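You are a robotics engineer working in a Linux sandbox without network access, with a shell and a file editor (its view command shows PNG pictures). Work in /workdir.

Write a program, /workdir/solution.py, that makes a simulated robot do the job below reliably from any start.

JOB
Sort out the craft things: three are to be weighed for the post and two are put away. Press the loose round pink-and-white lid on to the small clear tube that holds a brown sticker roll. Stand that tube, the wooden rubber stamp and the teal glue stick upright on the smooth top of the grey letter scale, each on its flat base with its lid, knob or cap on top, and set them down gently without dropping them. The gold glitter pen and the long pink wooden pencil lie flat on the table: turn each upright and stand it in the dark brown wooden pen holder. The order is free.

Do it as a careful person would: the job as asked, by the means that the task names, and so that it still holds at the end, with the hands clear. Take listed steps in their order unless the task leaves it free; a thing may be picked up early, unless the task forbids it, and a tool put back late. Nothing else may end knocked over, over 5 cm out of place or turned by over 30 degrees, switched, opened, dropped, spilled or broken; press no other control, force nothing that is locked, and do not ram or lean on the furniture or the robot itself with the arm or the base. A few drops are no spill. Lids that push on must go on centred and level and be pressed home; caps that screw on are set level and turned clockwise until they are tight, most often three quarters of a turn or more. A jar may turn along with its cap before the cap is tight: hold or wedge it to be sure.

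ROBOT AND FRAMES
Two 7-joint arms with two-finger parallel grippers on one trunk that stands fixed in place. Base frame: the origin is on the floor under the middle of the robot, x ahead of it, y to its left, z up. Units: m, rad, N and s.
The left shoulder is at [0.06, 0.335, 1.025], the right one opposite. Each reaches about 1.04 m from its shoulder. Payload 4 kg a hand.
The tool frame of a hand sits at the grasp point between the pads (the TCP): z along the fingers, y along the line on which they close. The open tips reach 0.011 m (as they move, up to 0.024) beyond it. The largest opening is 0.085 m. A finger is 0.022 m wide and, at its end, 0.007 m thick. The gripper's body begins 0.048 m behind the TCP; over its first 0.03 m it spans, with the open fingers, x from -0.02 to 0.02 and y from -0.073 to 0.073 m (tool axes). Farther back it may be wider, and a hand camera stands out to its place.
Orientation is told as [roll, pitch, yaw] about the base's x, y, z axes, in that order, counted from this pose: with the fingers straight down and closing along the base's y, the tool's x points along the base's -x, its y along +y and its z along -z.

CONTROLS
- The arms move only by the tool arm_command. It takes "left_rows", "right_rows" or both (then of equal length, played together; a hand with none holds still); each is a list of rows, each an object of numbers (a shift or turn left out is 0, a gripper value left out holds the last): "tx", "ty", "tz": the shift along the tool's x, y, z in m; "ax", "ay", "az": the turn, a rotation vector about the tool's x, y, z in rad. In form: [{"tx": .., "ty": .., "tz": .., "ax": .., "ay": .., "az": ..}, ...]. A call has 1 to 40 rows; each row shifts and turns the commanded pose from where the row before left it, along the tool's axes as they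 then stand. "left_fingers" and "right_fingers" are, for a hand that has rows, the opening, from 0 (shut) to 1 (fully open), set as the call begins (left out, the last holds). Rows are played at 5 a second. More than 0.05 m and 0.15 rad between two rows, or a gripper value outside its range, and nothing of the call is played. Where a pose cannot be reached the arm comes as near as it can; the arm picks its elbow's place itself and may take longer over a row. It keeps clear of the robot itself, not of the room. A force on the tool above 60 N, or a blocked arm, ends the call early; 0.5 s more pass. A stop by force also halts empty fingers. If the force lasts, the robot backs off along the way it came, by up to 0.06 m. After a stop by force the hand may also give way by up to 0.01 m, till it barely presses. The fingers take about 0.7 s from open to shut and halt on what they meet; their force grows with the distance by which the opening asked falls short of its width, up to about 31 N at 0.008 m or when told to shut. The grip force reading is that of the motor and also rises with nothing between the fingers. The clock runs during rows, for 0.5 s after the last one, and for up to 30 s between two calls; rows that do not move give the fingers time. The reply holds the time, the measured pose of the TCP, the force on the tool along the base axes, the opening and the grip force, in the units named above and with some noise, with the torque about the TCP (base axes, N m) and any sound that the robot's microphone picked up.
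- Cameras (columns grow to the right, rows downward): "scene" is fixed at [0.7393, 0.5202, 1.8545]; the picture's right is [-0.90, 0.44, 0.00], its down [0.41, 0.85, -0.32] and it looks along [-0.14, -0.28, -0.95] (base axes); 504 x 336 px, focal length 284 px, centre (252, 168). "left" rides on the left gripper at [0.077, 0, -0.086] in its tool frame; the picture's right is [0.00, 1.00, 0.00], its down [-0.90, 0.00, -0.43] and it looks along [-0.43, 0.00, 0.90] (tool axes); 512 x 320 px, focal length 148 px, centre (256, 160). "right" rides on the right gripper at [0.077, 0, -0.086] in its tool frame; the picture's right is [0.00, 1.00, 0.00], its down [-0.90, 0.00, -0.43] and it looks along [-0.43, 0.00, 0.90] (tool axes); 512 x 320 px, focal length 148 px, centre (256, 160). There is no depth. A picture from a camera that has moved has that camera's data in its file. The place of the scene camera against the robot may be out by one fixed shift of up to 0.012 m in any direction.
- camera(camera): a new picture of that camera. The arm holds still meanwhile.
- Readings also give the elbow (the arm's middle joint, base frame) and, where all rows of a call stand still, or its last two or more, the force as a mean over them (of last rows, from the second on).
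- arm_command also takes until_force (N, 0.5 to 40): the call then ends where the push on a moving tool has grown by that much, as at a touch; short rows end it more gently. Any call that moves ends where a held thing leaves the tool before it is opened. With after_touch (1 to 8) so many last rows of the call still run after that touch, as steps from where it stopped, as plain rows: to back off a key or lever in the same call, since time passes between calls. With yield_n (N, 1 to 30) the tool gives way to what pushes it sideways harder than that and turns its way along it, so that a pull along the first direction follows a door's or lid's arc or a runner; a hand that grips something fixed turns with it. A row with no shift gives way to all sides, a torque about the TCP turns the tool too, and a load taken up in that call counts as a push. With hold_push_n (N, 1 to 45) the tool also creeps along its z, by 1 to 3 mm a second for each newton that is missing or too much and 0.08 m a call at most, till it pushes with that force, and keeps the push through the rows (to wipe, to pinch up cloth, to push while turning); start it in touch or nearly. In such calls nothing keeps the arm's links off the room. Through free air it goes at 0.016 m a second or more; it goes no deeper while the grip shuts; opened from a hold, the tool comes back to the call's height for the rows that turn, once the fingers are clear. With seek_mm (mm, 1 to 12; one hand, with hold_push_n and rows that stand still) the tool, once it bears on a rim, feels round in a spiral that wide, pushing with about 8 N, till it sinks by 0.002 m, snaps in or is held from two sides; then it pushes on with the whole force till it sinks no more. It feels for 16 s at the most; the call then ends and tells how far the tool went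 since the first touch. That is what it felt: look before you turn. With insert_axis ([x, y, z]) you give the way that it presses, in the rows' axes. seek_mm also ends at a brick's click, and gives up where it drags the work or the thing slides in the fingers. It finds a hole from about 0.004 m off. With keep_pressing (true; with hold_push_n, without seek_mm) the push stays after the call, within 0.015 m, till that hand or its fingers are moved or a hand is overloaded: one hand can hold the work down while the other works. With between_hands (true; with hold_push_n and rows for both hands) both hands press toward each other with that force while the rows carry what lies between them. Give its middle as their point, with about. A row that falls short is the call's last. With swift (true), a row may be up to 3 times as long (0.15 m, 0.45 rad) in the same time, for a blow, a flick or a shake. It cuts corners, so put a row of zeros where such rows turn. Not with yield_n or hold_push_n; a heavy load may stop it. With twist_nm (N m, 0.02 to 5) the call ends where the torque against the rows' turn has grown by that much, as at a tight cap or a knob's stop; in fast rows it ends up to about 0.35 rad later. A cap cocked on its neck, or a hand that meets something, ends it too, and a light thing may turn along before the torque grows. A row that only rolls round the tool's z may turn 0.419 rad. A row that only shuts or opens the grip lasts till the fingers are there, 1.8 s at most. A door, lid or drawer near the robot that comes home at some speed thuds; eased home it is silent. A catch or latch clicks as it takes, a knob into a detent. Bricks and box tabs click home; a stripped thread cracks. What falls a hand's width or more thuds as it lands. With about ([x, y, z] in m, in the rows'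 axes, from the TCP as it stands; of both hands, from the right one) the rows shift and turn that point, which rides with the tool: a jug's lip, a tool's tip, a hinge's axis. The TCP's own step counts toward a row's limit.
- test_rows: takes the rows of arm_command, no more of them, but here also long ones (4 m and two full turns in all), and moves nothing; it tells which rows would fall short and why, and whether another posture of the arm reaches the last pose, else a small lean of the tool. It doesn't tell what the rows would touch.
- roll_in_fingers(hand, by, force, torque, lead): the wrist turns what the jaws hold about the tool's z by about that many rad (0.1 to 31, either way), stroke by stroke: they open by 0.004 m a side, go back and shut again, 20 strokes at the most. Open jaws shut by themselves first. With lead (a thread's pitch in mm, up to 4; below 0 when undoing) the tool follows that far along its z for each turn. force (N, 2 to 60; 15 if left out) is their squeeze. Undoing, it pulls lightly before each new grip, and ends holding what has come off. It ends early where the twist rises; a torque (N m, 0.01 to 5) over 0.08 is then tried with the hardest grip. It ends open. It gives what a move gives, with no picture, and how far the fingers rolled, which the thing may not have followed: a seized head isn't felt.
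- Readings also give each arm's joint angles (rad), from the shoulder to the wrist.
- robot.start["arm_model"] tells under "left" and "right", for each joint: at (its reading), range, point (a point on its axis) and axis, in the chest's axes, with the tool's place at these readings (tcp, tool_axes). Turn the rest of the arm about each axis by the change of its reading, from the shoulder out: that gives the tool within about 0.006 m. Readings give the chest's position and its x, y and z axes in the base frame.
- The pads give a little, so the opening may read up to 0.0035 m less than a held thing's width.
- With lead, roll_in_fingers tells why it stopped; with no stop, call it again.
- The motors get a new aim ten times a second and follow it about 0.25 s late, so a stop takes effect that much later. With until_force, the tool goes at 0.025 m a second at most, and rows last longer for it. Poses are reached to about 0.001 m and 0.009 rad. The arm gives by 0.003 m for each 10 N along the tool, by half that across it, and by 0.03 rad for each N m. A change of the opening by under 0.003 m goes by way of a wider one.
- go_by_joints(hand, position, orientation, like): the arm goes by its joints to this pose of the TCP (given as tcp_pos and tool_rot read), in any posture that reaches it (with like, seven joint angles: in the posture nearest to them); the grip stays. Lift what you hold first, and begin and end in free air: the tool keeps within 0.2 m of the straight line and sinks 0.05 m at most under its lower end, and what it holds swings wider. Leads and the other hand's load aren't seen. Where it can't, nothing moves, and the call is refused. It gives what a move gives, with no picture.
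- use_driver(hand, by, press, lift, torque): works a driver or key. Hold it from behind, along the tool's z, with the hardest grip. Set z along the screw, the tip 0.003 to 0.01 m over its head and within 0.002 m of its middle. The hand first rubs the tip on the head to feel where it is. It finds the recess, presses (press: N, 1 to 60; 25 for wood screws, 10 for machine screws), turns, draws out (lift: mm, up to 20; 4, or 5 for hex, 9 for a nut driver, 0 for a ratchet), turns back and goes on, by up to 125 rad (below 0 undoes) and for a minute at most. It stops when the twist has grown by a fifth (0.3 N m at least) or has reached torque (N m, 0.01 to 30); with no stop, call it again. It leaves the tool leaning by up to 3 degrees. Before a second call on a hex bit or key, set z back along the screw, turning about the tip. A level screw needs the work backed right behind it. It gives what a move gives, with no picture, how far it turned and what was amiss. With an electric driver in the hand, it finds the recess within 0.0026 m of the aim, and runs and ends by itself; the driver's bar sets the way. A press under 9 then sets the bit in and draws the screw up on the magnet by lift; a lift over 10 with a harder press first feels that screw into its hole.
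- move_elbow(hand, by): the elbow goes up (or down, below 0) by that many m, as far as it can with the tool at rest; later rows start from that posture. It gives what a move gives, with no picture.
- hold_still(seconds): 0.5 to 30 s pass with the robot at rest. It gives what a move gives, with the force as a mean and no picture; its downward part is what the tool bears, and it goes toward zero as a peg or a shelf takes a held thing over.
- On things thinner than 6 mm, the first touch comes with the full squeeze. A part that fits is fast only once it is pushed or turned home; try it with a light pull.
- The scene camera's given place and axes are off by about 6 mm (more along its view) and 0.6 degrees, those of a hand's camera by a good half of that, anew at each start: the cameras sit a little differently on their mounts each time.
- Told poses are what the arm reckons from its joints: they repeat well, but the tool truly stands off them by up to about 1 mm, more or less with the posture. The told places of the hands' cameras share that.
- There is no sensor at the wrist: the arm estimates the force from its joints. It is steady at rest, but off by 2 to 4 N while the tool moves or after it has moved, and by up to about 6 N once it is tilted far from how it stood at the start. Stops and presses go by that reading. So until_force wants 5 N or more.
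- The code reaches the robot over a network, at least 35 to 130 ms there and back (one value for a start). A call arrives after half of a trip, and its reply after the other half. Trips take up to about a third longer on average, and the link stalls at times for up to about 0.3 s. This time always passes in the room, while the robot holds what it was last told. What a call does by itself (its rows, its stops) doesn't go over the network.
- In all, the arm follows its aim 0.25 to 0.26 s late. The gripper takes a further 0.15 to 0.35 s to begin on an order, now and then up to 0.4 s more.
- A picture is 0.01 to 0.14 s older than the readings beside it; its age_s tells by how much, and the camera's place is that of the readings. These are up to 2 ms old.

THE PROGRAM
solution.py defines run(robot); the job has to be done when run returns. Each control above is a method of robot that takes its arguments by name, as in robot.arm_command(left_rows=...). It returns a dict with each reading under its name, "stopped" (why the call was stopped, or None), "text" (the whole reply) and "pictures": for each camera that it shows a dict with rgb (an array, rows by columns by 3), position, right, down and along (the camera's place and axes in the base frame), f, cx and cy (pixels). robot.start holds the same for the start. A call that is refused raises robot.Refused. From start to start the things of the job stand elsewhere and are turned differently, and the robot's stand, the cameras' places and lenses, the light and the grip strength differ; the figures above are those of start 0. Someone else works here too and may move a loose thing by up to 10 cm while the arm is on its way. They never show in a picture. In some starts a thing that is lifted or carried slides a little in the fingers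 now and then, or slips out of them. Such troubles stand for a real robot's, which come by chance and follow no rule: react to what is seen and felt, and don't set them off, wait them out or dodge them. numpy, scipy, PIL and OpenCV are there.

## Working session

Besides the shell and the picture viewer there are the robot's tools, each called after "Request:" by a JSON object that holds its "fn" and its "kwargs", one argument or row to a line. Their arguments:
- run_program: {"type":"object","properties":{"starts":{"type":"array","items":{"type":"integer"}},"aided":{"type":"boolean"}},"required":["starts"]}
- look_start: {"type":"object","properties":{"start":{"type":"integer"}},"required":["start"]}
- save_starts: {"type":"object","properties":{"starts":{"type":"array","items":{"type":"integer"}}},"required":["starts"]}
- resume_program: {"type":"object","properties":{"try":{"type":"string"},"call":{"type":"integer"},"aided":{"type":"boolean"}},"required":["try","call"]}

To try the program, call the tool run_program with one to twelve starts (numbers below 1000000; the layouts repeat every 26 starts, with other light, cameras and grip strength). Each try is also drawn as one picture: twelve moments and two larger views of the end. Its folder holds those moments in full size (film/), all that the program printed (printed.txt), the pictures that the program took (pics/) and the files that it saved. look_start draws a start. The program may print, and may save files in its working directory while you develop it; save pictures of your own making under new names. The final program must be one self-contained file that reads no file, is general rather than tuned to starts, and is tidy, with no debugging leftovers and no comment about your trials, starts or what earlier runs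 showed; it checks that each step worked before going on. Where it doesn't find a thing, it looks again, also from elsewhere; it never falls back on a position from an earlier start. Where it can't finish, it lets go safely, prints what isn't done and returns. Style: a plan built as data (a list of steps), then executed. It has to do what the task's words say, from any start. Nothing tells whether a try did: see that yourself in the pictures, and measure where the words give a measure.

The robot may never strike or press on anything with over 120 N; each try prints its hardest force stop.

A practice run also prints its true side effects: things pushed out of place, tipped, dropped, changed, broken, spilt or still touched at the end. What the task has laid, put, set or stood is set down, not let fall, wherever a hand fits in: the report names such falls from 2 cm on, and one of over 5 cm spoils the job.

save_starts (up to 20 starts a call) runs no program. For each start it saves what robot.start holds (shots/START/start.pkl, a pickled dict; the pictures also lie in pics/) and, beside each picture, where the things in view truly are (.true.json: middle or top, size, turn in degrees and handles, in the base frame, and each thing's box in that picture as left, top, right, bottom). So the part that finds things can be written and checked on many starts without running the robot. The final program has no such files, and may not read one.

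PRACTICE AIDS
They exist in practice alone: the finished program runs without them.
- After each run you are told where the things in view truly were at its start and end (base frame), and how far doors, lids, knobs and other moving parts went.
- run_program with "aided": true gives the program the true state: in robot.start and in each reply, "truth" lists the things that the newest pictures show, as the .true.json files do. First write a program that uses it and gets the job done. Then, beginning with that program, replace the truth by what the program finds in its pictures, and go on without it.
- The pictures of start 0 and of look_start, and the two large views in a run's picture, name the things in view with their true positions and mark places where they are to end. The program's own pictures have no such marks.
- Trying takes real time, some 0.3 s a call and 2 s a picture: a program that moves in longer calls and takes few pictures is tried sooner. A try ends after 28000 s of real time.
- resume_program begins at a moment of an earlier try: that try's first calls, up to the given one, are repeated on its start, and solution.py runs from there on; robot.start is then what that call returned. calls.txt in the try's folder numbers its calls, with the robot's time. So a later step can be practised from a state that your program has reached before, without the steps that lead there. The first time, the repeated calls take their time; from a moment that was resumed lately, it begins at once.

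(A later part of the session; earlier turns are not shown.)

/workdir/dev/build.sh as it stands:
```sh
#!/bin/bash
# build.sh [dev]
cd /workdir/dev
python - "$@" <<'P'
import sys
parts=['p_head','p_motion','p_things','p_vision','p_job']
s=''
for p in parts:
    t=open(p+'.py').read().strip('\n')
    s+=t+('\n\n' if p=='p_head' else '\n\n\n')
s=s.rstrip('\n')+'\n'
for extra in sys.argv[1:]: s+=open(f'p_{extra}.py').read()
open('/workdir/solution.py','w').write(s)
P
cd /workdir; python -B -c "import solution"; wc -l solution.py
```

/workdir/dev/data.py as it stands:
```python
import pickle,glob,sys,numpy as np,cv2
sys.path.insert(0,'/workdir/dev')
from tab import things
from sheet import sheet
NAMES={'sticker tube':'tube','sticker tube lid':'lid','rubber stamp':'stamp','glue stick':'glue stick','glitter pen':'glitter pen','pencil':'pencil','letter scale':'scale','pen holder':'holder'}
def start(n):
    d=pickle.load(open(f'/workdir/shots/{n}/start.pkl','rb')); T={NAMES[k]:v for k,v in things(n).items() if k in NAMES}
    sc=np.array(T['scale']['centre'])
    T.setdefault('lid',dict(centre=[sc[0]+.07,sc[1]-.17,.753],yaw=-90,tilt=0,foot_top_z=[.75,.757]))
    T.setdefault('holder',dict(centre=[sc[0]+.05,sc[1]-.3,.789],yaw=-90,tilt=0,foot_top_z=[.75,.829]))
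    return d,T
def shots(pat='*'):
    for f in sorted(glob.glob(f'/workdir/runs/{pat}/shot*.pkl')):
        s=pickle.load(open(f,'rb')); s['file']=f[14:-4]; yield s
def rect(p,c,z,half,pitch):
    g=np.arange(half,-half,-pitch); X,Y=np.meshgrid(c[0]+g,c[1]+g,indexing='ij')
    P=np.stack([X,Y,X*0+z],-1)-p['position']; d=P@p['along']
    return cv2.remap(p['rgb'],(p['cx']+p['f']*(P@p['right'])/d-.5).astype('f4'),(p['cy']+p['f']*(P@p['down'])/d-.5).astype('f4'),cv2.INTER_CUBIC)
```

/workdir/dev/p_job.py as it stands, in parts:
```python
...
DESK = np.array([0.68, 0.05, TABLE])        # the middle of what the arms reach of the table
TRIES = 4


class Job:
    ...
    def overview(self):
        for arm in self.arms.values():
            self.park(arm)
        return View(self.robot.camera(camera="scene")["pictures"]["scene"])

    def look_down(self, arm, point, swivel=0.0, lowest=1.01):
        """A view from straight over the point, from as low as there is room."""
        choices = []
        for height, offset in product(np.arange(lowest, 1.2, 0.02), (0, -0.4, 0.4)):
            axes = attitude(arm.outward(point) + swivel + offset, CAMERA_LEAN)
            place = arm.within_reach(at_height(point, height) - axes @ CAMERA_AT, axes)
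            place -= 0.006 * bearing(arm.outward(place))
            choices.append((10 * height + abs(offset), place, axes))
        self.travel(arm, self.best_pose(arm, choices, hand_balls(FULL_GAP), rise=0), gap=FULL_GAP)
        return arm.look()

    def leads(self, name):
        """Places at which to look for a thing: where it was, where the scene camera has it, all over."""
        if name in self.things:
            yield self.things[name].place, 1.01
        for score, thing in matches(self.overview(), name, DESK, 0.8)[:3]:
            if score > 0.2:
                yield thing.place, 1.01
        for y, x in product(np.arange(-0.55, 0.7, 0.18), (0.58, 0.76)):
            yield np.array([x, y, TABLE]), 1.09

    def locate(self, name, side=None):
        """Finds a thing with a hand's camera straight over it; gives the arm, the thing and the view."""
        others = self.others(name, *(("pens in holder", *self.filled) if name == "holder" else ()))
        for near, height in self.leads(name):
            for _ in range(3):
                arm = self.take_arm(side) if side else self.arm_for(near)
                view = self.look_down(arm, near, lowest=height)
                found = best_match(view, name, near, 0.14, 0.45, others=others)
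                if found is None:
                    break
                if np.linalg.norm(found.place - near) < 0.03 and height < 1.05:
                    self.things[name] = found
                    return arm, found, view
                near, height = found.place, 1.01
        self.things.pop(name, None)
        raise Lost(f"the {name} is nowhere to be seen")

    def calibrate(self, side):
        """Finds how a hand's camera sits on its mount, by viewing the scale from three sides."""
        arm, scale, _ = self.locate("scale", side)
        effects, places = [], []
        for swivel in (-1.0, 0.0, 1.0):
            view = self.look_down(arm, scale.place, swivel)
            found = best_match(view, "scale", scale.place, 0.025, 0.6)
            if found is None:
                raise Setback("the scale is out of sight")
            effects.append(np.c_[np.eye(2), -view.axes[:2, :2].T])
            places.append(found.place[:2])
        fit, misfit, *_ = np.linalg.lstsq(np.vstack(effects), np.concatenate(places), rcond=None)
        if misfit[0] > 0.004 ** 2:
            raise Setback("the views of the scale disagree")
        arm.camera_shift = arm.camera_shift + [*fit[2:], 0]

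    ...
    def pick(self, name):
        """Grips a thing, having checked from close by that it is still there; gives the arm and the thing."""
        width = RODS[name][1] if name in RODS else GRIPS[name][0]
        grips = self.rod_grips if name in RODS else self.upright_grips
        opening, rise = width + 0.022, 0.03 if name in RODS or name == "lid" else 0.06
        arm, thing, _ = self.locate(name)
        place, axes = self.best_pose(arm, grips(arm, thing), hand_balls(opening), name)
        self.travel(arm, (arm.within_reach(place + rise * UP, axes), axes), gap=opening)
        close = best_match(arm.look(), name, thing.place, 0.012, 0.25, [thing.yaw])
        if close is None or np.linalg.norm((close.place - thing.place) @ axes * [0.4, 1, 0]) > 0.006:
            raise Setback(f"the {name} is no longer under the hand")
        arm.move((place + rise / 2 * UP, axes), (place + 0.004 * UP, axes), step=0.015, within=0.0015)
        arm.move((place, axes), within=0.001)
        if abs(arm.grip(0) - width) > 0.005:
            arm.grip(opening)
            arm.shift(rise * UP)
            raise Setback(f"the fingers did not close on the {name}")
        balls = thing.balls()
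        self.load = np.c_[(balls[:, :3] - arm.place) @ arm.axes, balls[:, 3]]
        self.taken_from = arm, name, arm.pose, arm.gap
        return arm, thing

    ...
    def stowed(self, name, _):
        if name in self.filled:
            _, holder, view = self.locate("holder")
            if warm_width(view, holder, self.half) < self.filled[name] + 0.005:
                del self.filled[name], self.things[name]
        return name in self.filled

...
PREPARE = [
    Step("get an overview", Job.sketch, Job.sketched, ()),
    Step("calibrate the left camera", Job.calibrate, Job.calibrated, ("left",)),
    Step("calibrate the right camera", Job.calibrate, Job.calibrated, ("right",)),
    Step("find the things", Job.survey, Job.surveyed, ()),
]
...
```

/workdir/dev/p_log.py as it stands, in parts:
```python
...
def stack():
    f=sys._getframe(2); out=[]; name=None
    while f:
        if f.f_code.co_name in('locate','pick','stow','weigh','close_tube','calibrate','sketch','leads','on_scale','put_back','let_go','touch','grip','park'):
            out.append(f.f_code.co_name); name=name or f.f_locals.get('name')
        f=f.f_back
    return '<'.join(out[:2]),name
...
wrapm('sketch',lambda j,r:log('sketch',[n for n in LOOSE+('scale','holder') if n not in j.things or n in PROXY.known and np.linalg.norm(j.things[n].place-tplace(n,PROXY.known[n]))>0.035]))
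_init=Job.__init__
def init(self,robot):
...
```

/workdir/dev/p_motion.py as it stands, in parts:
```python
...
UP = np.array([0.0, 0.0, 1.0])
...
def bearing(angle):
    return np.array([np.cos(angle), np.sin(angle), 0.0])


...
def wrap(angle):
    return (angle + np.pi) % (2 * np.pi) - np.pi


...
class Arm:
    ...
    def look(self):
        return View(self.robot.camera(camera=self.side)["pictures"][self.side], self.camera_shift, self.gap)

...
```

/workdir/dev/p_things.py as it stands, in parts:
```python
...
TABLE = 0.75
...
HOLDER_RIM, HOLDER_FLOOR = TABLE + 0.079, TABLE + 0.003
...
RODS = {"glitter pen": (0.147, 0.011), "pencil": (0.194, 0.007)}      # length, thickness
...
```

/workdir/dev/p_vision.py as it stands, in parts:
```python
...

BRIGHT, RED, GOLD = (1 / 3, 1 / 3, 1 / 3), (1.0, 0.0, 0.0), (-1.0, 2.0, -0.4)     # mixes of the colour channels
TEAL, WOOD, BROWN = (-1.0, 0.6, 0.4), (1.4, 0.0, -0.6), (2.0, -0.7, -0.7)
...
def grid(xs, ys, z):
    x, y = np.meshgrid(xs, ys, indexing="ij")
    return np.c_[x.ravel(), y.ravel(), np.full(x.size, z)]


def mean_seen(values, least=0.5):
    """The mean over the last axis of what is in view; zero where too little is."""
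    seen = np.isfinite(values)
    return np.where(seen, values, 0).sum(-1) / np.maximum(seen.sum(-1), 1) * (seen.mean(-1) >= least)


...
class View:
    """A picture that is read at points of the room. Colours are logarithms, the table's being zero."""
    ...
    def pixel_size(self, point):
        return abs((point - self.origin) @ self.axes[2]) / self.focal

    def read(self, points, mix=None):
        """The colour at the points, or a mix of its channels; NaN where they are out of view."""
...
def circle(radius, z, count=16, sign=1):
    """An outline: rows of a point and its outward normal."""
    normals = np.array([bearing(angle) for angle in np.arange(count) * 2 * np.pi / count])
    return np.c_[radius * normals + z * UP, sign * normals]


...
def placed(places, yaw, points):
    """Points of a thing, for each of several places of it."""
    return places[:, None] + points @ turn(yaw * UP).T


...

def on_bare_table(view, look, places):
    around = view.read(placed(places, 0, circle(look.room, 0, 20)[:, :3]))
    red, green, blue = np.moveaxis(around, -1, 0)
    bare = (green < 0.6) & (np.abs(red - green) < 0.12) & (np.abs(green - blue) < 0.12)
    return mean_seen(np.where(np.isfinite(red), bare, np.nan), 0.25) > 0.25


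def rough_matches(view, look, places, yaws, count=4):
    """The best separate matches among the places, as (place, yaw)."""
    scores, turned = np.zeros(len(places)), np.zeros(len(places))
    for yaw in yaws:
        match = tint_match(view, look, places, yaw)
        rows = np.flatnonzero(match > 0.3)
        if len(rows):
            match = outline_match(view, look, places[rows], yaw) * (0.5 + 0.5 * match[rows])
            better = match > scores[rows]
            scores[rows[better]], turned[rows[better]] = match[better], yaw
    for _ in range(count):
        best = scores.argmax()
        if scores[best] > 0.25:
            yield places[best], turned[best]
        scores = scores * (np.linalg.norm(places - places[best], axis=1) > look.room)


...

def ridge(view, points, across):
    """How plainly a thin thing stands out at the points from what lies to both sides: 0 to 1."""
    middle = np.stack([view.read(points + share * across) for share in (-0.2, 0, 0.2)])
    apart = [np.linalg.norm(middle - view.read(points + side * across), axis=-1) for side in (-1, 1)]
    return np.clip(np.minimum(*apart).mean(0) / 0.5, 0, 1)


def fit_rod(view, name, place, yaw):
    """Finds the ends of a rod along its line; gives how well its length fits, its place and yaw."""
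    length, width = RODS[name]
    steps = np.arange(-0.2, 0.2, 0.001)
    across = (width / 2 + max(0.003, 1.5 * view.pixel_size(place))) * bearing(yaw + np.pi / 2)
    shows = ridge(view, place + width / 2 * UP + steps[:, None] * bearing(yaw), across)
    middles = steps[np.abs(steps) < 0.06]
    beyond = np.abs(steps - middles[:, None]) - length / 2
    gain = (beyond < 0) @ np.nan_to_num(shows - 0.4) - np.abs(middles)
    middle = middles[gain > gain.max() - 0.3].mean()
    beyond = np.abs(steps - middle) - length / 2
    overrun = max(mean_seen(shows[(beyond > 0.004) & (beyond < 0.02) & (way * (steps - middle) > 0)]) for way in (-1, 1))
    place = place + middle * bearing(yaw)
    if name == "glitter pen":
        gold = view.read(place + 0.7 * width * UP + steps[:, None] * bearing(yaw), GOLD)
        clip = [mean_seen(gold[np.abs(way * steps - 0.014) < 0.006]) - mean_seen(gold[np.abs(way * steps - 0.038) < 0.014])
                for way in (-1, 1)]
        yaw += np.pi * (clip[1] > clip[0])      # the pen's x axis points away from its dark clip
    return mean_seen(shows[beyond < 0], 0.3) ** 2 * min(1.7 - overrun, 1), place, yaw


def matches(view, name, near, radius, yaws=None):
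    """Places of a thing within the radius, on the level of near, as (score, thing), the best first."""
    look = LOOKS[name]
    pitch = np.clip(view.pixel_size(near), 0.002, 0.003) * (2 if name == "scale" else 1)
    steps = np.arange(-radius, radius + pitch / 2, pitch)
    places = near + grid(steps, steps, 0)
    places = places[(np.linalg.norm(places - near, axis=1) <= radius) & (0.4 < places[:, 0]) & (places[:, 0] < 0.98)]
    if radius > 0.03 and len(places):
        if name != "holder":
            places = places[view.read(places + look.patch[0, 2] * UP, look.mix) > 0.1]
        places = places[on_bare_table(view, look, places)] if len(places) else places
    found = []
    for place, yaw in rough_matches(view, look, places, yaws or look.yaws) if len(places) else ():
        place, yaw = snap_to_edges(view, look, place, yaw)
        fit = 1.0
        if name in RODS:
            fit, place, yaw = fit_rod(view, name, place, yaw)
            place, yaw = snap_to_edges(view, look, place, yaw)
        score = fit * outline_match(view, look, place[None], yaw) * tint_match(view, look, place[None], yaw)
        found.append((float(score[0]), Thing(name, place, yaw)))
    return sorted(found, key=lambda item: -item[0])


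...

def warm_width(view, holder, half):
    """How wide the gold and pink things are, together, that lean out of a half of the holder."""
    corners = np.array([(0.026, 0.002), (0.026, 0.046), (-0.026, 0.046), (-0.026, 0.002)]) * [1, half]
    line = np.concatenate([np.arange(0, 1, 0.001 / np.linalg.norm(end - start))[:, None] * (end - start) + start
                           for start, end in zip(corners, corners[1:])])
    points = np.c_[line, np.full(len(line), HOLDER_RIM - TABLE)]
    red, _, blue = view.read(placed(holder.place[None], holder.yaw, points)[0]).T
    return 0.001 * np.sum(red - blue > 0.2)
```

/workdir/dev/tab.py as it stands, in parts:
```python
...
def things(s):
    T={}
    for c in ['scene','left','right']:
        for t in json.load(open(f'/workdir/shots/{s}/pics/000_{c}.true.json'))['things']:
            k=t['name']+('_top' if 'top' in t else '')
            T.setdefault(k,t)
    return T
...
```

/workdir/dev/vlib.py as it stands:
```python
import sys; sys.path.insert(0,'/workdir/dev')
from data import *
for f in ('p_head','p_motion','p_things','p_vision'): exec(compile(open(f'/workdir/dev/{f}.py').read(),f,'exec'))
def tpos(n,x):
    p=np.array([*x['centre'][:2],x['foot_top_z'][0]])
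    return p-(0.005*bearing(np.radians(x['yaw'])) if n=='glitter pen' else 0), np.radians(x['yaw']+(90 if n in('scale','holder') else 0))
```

View /workdir/dev/v.png

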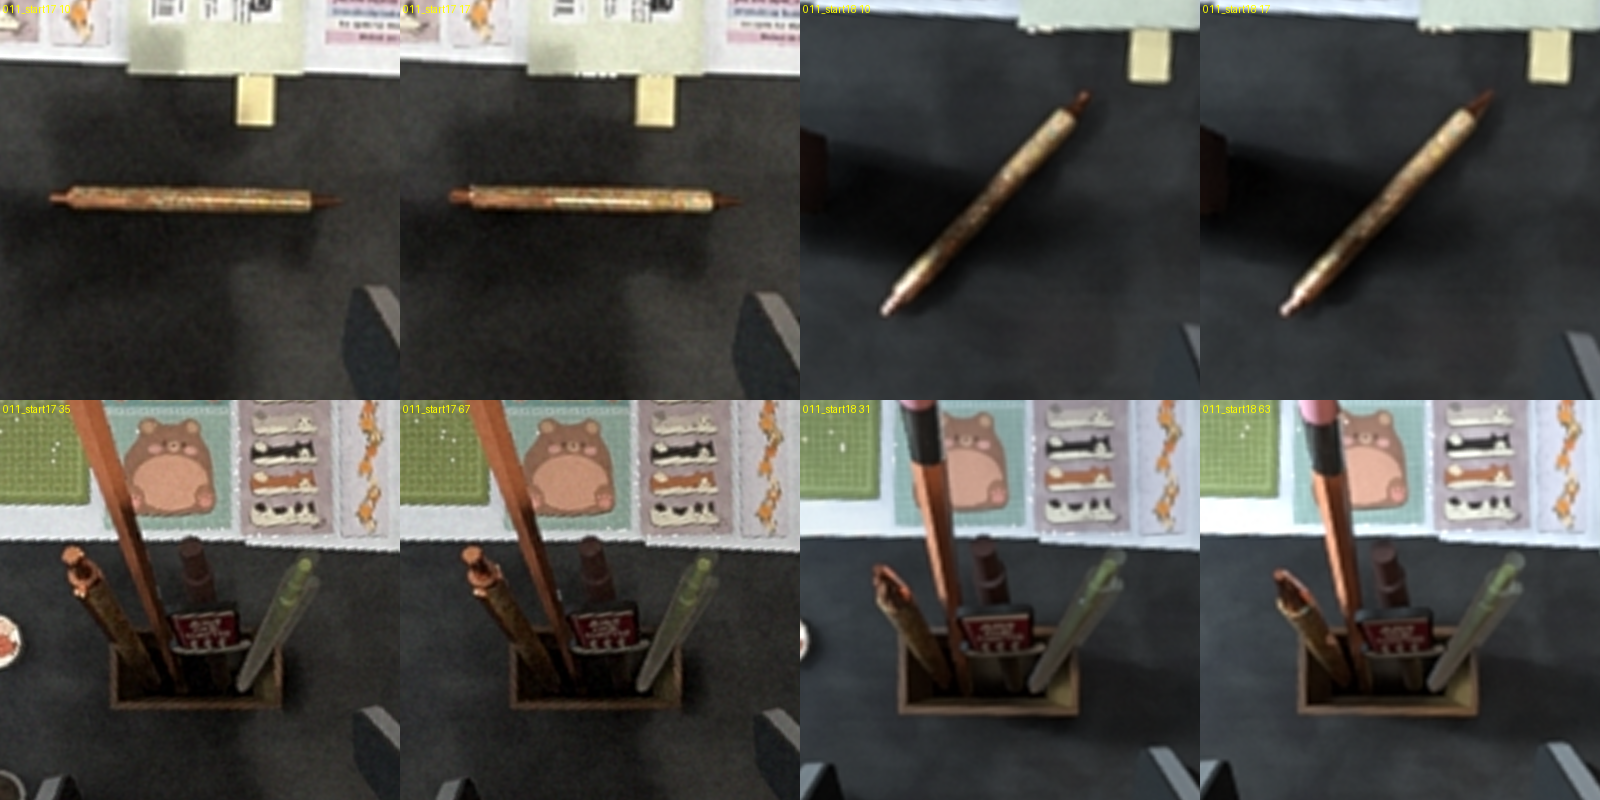

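```bash
cd /workdir/dev; export OMP_NUM_THREADS=1 OPENBLAS_NUM_THREADS=1; cat > t15.py <<'E'
from vlib import *
np.set_printoptions(linewidth=220,suppress=True)
n='glitter pen'; S=np.arange(-0.11,0.1101,0.001); prof=[];info=[]
for s in shots('0*'):
    if s['name']==n and (s['tag']=='find' or s['tag'].startswith('locate')) and s.get('reading'):
        p,y=tpos(n,s['truth'][n])
        v=View(s['pic'],s.get('shift',(0,0,0)),gap=s['reading'][s['cam']+'_finger_gap'])
        if p[2]>0.752 or np.linalg.norm((v.origin-p)[:2])>0.04: continue
        c=matches(v,n,p,0.012,[y]); t=c[0][1]; yy=y+wrap(2*(t.yaw-y))/2
        c0=t.place+((p-t.place)@bearing(yy))*bearing(yy)
        P=c0+0.007*UP+S[:,None]*bearing(yy)
        prof.append(np.stack([v.read(P+o*bearing(yy+np.pi/2)) for o in np.arange(-0.01,0.0101,0.001)])); info.append((s['file'],v.origin[2]))
pickle.dump((S,np.array(prof),info),open('prof.pkl','wb')); print(len(prof))
E
python t15.py; cat > t16.py <<'E'
from vlib import *
np.set_printoptions(linewidth=220,suppress=True)
S,prof,info=pickle.load(open('prof.pkl','rb'))
def win(a,c,h): return mean_seen(a[np.abs(S-c)<=h+1e-6])
rows=[]
for a in prof:
    g=np.nanmean(a[6:15,:,1],0)
    M=np.arange(-0.025,0.025,0.0005)
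    gain=[sum(win(g,m+w*0.0565,.003)-win(g,m+w*0.0645,.003) for w in(-1,1)) for m in M]
    m=M[np.argmax(gain)]
    e=[M[np.argmax([win(g,x+w*0.0575,.002)-win(g,x+w*0.0635,.002) if abs(x-m)<0.006 else -9 for x in M])]+w*0.0605 for w in(-1,1)]
    f=[]
    c=a[8:13].mean(0)
    for mix in (GOLD,(-1,1,0),(0,1,0)):
        k=c@np.array(mix); d=lambda x,h: win(k,m+x,h)-win(k,m-x,h)
        f+=[d(.04,.015)-d(.011,.006), d(.04,.015), d(.028,.005)-d(.013,.005)]
    red=(a[9:12].mean(0)-np.minimum(a[0:2].mean(0),a[19:21].mean(0))); vis=np.clip(np.linalg.norm(red,axis=1)/0.4,0,1)
    f+=[win(vis,m+.0745,.002)-win(vis,m-.0745,.002)]
    rows.append([m*1000,(e[1]-e[0])*1000,*f])
r=np.array(rows); print(r.round(2)); print((r.mean(0)/r.std(0)).round(2), r.mean(0).round(2))
E
python t16.py 2>&1 | grep -v -i warn
```

```text
22
  g=np.nanmean(a[6:15,:,1],0)
[[ -3.   120.     0.38   0.25   0.43   0.15   0.08   0.17   0.41   0.29   0.49   0.52]
 [ -2.   118.     0.51   0.46   0.52   0.18   0.12   0.19   0.73   0.74   0.75   0.33]
 [ -2.   121.     0.32   0.27   0.28   0.2    0.15   0.17   0.22   0.21   0.2    0.78]
 [ -8.   120.     0.39   0.29   0.32   0.17   0.09   0.18   0.41   0.3    0.29   0.33]
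 [ -7.   122.     0.33   0.34   0.28   0.14   0.1    0.11   0.36   0.41   0.32   0.3 ]
 [ -3.   119.     0.33   0.14   0.54   0.2    0.1    0.29   0.25   0.1    0.44   0.54]
 [ -6.   126.     0.32   0.15   0.24   0.1    0.03   0.08   0.45   0.23   0.31   0.94]
 [ -5.   126.5    0.2    0.35   0.27   0.15   0.19   0.14   0.07   0.29   0.22   0.43]
 [ -7.   122.     0.28   0.29   0.32   0.18   0.18   0.2    0.25   0.25   0.3    0.73]
 [ -8.   123.     0.58   0.45   0.48   0.28   0.17   0.22   0.59   0.48   0.5    0.59]
 [ 11.   126.5    0.01  -0.12   0.01   0.01   0.     0.02   0.09  -0.13   0.03  -0.14]
 [ 12.   126.5    0.07   0.12  -0.08   0.1    0.11   0.     0.09   0.12  -0.13  -0.31]
 [ -6.   120.     0.16   0.23   0.18   0.1    0.13   0.11   0.15   0.21   0.17  -0.41]
 [ -2.   126.5    0.4    0.34   0.21   0.2    0.15   0.13   0.4    0.33   0.16  -0.1 ]
 [ -3.   124.     0.39   0.28   0.37   0.21   0.14   0.19   0.36   0.27   0.34   0.38]
 [ -4.   121.     0.54   0.42   0.43   0.24   0.2    0.23   0.53   0.44   0.38   0.79]
 [  1.   125.     0.4    0.42   0.31   0.19   0.18   0.16   0.39   0.47   0.26   0.13]
 [  3.   123.     0.45   0.42   0.44   0.22   0.18   0.22   0.48   0.45   0.47  -0.26]
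 [ -3.   121.     0.18   0.19   0.26   0.15   0.12   0.16   0.07   0.12   0.2   -0.68]
 [ -3.   120.     0.31   0.3    0.37   0.14   0.12   0.16   0.28   0.3    0.35  -0.5 ]
 [ -3.   123.     0.09   0.31   0.43   0.06   0.05   0.12   0.06   0.44   0.53   0.1 ]
 [ -3.   126.     0.07   0.24   0.4    0.01   0.     0.06   0.08   0.38   0.58   0.07]]
[-0.46 45.32  1.98  2.16  2.16  2.31  2.08  2.25  1.65  1.78  1.74  0.47] [ -2.32 122.73   0.3    0.28   0.32   0.15   0.12   0.15   0.31   0.31   0.33   0.21]
```

```bash
cd /workdir/dev; export OMP_NUM_THREADS=1 OPENBLAS_NUM_THREADS=1; cat > t16.py <<'E'
from vlib import *
import warnings; warnings.simplefilter('ignore')
np.set_printoptions(linewidth=250,suppress=True)
S,prof,info=pickle.load(open('prof.pkl','rb'))
def win(a,c,h): return mean_seen(a[np.abs(S-c)<=h+1e-6])
W=[]
for a in prof:
    c=np.minimum(np.linalg.norm(a-a[0],axis=-1),np.linalg.norm(a-a[-1],axis=-1))
    W.append(np.clip(c/np.maximum(c.max(0),0.6),0,1).sum(0))
W=np.array(W)
print((S*1000)[25:60:2].round(),(S*1000)[156:196:2].round()); print(np.median(W,0)[25:60:2].round(1),np.median(W,0)[156:196:2].round(1))
def T(s): return np.interp(s,[-.077,-.072,-.066,-.061,.054,.059,.070,.076],[1,7,8,11.5,11.5,8,5,1])
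M=np.arange(-0.025,0.025,0.001); rows=[]
for a,w in zip(prof,W):
    k=a[8:13].mean(0)@np.array((-1,1,0)); out=[]
    for d in (1,-1):
        cost=np.array([np.nansum(np.minimum(np.abs(w-T(d*(S-m))),5)) for m in M]); m=M[cost.argmin()]
        mb=m-d*0.0035; f=lambda x,h: win(k,mb+d*x,h)-win(k,mb-d*x,h)
        out+=[m*1000,cost.min(),f(.04,.015)+f(.028,.005)-f(.012,.005)]
    rows.append([out[0],out[3],out[4]-out[1],out[2]-out[5]])
r=np.array(rows); print(r.T.round(2)); print(r.mean(0).round(2),r.std(0).round(2))
E
python t16.py
```

```text
[-85. -83. -81. -79. -77. -75. -73. -71. -69. -67. -65. -63. -61. -59. -57. -55. -53. -51.] [46. 48. 50. 52. 54. 56. 58. 60. 62. 64. 66. 68. 70. 72. 74. 76. 78. 80. 82. 84.]
[1.5 1.4 1.6 2.5 3.9 4.7 5.  5.6 5.6 6.3 6.8 7.5 8.8 9.1 9.6 9.3 8.9 9.3] [9.3 9.3 9.3 9.1 8.7 8.1 7.8 7.  7.1 6.9 7.1 6.  5.6 4.8 2.8 1.6 1.4 1.3 1.4 1.3]
[[  2.    -4.     3.    -4.    -4.     4.     3.    -2.     4.     0.    -1.     3.    -5.    -1.     1.     2.     3.     5.   -21.    -2.     2.     3.  ]
 [ -3.    -8.     0.    -7.    -8.     0.     0.    -7.    -5.    -6.    -5.     0.   -10.    -4.    -4.    -1.    -1.     0.    -5.    -8.    -2.    -2.  ]
 [ -2.13  14.57  -6.53  -8.33  -2.4   -0.67   0.65   4.39  -3.    -3.24  14.94   3.27  -5.09  -3.2   -8.4  -14.85  -0.22  -1.11  -3.18  -1.03 -22.04 -24.44]
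 [  0.55   0.53   0.66   0.56   0.45   0.83   0.27   0.67   0.64   0.99   0.04   0.51   0.43   0.57   0.65   0.72   0.67   0.79   0.35   0.51   0.43   0.11]]
[-0.41 -3.91 -3.27  0.54] [5.37 3.13 9.03 0.22]
```

```bash
cd /workdir/dev; export OMP_NUM_THREADS=1 OPENBLAS_NUM_THREADS=1; python - <<'E'
s=open('p_vision.py').read()
a=s.index("def ridge("); b=s.index("def matches(")
s=s[:a]+'''def ridge(view, points, across):
    """How plainly a rod stands out at the points from what lies to both sides: 0 to 1, NaN if unclear."""
    middle = np.mean([view.read(points + share * across) for share in (-0.15, 0, 0.15)], axis=0)
    beside = view.read(np.stack([points - across, points + across]))
    step, bare = middle - beside, is_table(beside)
    shows = np.where(bare, np.maximum(step @ WARM / 0.25, step @ BRIGHT / 0.5), np.linalg.norm(step, axis=-1) / 0.5)
    shows = np.clip(shows.min(0), 0, 1)
    return np.where(bare.all(0) | (shows > 0.6), shows, np.nan)


def fit_rod(view, name, place, yaw):
    """Finds the ends of a rod along its line; gives how well its length fits, its place and yaw."""
    length, width = RODS[name]
    steps = np.arange(-0.2, 0.2, 0.001)
    line = place + width / 2 * UP + steps[:, None] * bearing(yaw)
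    shows = ridge(view, line, (width / 2 + max(0.003, 1.5 * view.pixel_size(place))) * bearing(yaw + np.pi / 2))
    middles = steps[np.abs(steps) < 0.06]
    gain = (np.abs(steps - middles[:, None]) < length / 2) @ np.nan_to_num(shows - 0.35) - np.abs(middles)
    middle = middles[gain > gain.max() - 0.3].mean()
    place = place + middle * bearing(yaw)

    def stretch(values, start, end):
        return np.array([mean_seen(values[(start < way * (steps - middle)) & (way * (steps - middle) < end)], 0.2)
                         for way in (-1, 1)])

    if name == "glitter pen":       # its x axis points away from the copper clip
        copper = view.read(line + 0.002 * UP, COPPER)
        clip = stretch(copper, 0.028, 0.053) + stretch(copper, 0.027, 0.037) - stretch(copper, 0.009, 0.019)
        if DEBUG is not None: DEBUG.append(abs(clip[1] - clip[0]))
        yaw += np.pi * (clip[1] > clip[0])
    overrun = stretch(shows, length / 2 + 0.004, length / 2 + 0.02).max()
    return mean_seen(shows[np.abs(steps - middle) < length / 2], 0.3) ** 2 * min(1.5 - overrun, 1), place, yaw


DEBUG = None


'''+s[b:]
a=s.index("def on_bare_table("); b=s.index("def rough_matches(")
s=s[:a]+'''def is_table(colours):
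    red, green, blue = np.moveaxis(colours, -1, 0)
    return (green < 0.6) & (np.abs(red - green) < 0.12) & (np.abs(green - blue) < 0.12)


def on_bare_table(view, look, places):
    around = view.read(placed(places, 0, circle(look.room, 0, 20)[:, :3]))
    return mean_seen(np.where(np.isfinite(around[..., 0]), is_table(around), np.nan), 0.25) > 0.25


'''+s[b:]
a=s.index("BRIGHT, RED"); b=s.index("MOUNT =")
s=s[:a]+'''# Mixes of the red, green and blue channels.
BRIGHT, RED, WARM, COPPER = (1 / 3, 1 / 3, 1 / 3), (1.0, 0.0, 0.0), (1.0, 0.0, -1.0), (1.0, -1.0, 0.0)
TEAL, WOOD, BROWN = (-1.0, 0.6, 0.4), (1.4, 0.0, -0.6), (2.0, -0.7, -0.7)
'''+s[b:]
a=s.index("def warm_width(")
s=s[:a]+'''def warm_width(view, holder, half):
    """How wide the gold and pink things are, together, that lean over the far wall of a half of the holder."""
    points = grid(np.linspace(0.026, 0.04, 8), half * np.arange(-0.008, 0.06, 0.001), HOLDER_RIM - TABLE)
    return 0.068 * np.mean(view.read(placed(holder.place[None], holder.yaw, points), WARM) > 0.2)
'''
open('p_vision.py','w').write(s)
E
cat > t17.py <<'E'
from vlib import *
import vlib
np.set_printoptions(linewidth=220,suppress=True)
out={n:[] for n in RODS}; W={}
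for s in shots(sys.argv[1]):
    n=s['name']
    if not(s['tag']=='find' or s['tag'].startswith('locate')) or not s.get('reading') or n not in(*RODS,'holder'): continue
    p,y=tpos(n,s['truth'][n]); v=View(s['pic'],s.get('shift',(0,0,0)),gap=s['reading'][s['cam']+'_finger_gap'])
    if p[2]>0.752 or np.linalg.norm((v.origin-p)[:2])>0.04: continue
    if n=='holder':
        h=matches(v,'holder',p,0.02)[0][1]; W.setdefault(s['file'].split('/')[0],[]).append(round(1000*warm_width(v,h,1))); continue
    vlib.DEBUG=[]; c=matches(v,n,p,0.012); t=c[0][1]
    out[n].append([c[0][0],(t.place-p)@bearing(y)*1000,(vlib.DEBUG[0]*np.cos(t.yaw-y)) if vlib.DEBUG else 0])
for n,a in out.items(): print(n); print(np.array(a).T.round(2)[:3 if n!='pencil' else 2])
print(list(W.values()))
E
python t17.py '0*'
```

```text
glitter pen
[[ 1.02  0.87  1.03  1.03  1.03  1.01  1.03  1.02  1.02  1.03  1.03  1.03  1.01  1.03  0.99  1.03  1.02  1.02  1.02  1.03  1.03  1.03]
 [-1.07 -0.02  0.47 -5.05 -5.47 -0.51  1.22 -2.74 -5.52 -5.46 -2.06  0.43 -2.53 -3.28 -5.55 -1.67  1.35  2.7  -1.97 -1.47 -1.91 -1.73]
 [ 0.3   0.44  0.37  0.35  0.23  0.5   0.15  0.36  0.5   0.6   0.01  0.3   0.27  0.27  0.4   0.51  0.39  0.41  0.27  0.25  0.13  0.01]]
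pencil
[[ 1.02  1.03  1.02  1.02  0.99  1.01  1.02  1.02  1.02  1.02  1.02  1.02  1.02  1.02  1.01  1.03  1.03  1.03  1.02  1.02]
 [-2.04  4.37  1.    3.98  2.29  0.17  5.18 -3.26  2.5  -2.27  1.13 -1.67  1.17  0.03  3.2   0.92  1.15  1.56  1.19  1.19]]
[[7, 25], [10, 26], [8, 28], [9, 9, 28], [8, 27], [6, 23], [7, 27], [8, 8, 25], [10, 27], [8, 24], [9, 24], [10, 32], [5, 23], [8, 28], [6, 8, 27], [6, 10, 27, 27, 27, 40, 38, 39], [9, 8, 26, 25, 38, 38, 36]]
```

```bash
cd /workdir/dev; python - <<'E'
s=open('p_job.py').read()
s=s.replace('''    def leads(self, name):
        """Places at which to look for a thing: where it was, where the scene camera has it, all over."""
        if name in self.things:
            yield self.things[name].place, 1.01
        for score, thing in matches(self.overview(), name, DESK, 0.8)[:3]:
            if score > 0.2:
                yield thing.place, 1.01
        for y, x in product(np.arange(-0.55, 0.7, 0.18), (0.58, 0.76)):
            yield np.array([x, y, TABLE]), 1.09

    def locate(self, name, side=None):''','''    def leads(self, name, height):
        """Places and heights from which to look for a thing: where it was, where the scene camera has it, all over."""
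        if name in self.things:
            yield self.things[name].place, height
            yield self.things[name].place, HIGH_VIEW
        for score, thing in matches(self.overview(), name, DESK, 0.8)[:3]:
            if score > 0.2:
                yield thing.place, VIEW
        for y, x in product(np.arange(-0.55, 0.7, 0.18), (0.58, 0.76)):
            yield np.array([x, y, TABLE]), HIGH_VIEW

    def locate(self, name, side=None, lowest=VIEW):''')
s=s.replace("in self.leads(name):","in self.leads(name, lowest):").replace("and height < 1.05:","and height < HIGH_VIEW:").replace("near, height = found.place, 1.01","near, height = found.place, lowest").replace("swivel=0.0, lowest=1.01","swivel=0.0, lowest=VIEW")
s=s.replace("TRIES = 4\n","LOW_VIEW, VIEW, HIGH_VIEW = 0.94, 1.01, 1.09   # heights of a hand's camera\nTRIES = 4\n")
s=s.replace("arm, thing, _ = self.locate(name)\n",'arm, thing, _ = self.locate(name, lowest=LOW_VIEW if name == "glitter pen" else VIEW)\n')
s=s.replace("for swivel in (-1.0, 0.0, 1.0)","for swivel in (-1.3, 0.0, 1.3)").replace("self.filled[name] + 0.005","self.filled[name] + 0.006")
open('p_job.py','w').write(s)
s=open('p_log.py').read()
s=s.replace("_init=Job","PREPARE=[s._replace(skill=getattr(Job,s.skill.__name__)) for s in PREPARE]\n_init=Job")
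open('p_log.py','w').write(s)
E
cat > rep.sh <<'E'
#!/bin/bash
for d in /workdir/runs/$1_*; do echo "== $(basename $d): $(grep shift $d/out.txt | cut -d' ' -f4- | tr -s ' \n' ' ') warm $(grep warm $d/out.txt | awk '{printf "%d ",$NF*1000}') lid $(grep 'lid pressed' $d/out.txt | sed 's/.*off tube//' | tr '\n' ' ')"; grep -v -E " (loc|held|warm|shift) |sketch \[\]|heard: snap|The job is done" $d/out.txt | cut -c1-170 | head -${2:-14}; done
E
chmod +x rep.sh; ./build.sh log
```

```text
1040 solution.py
```

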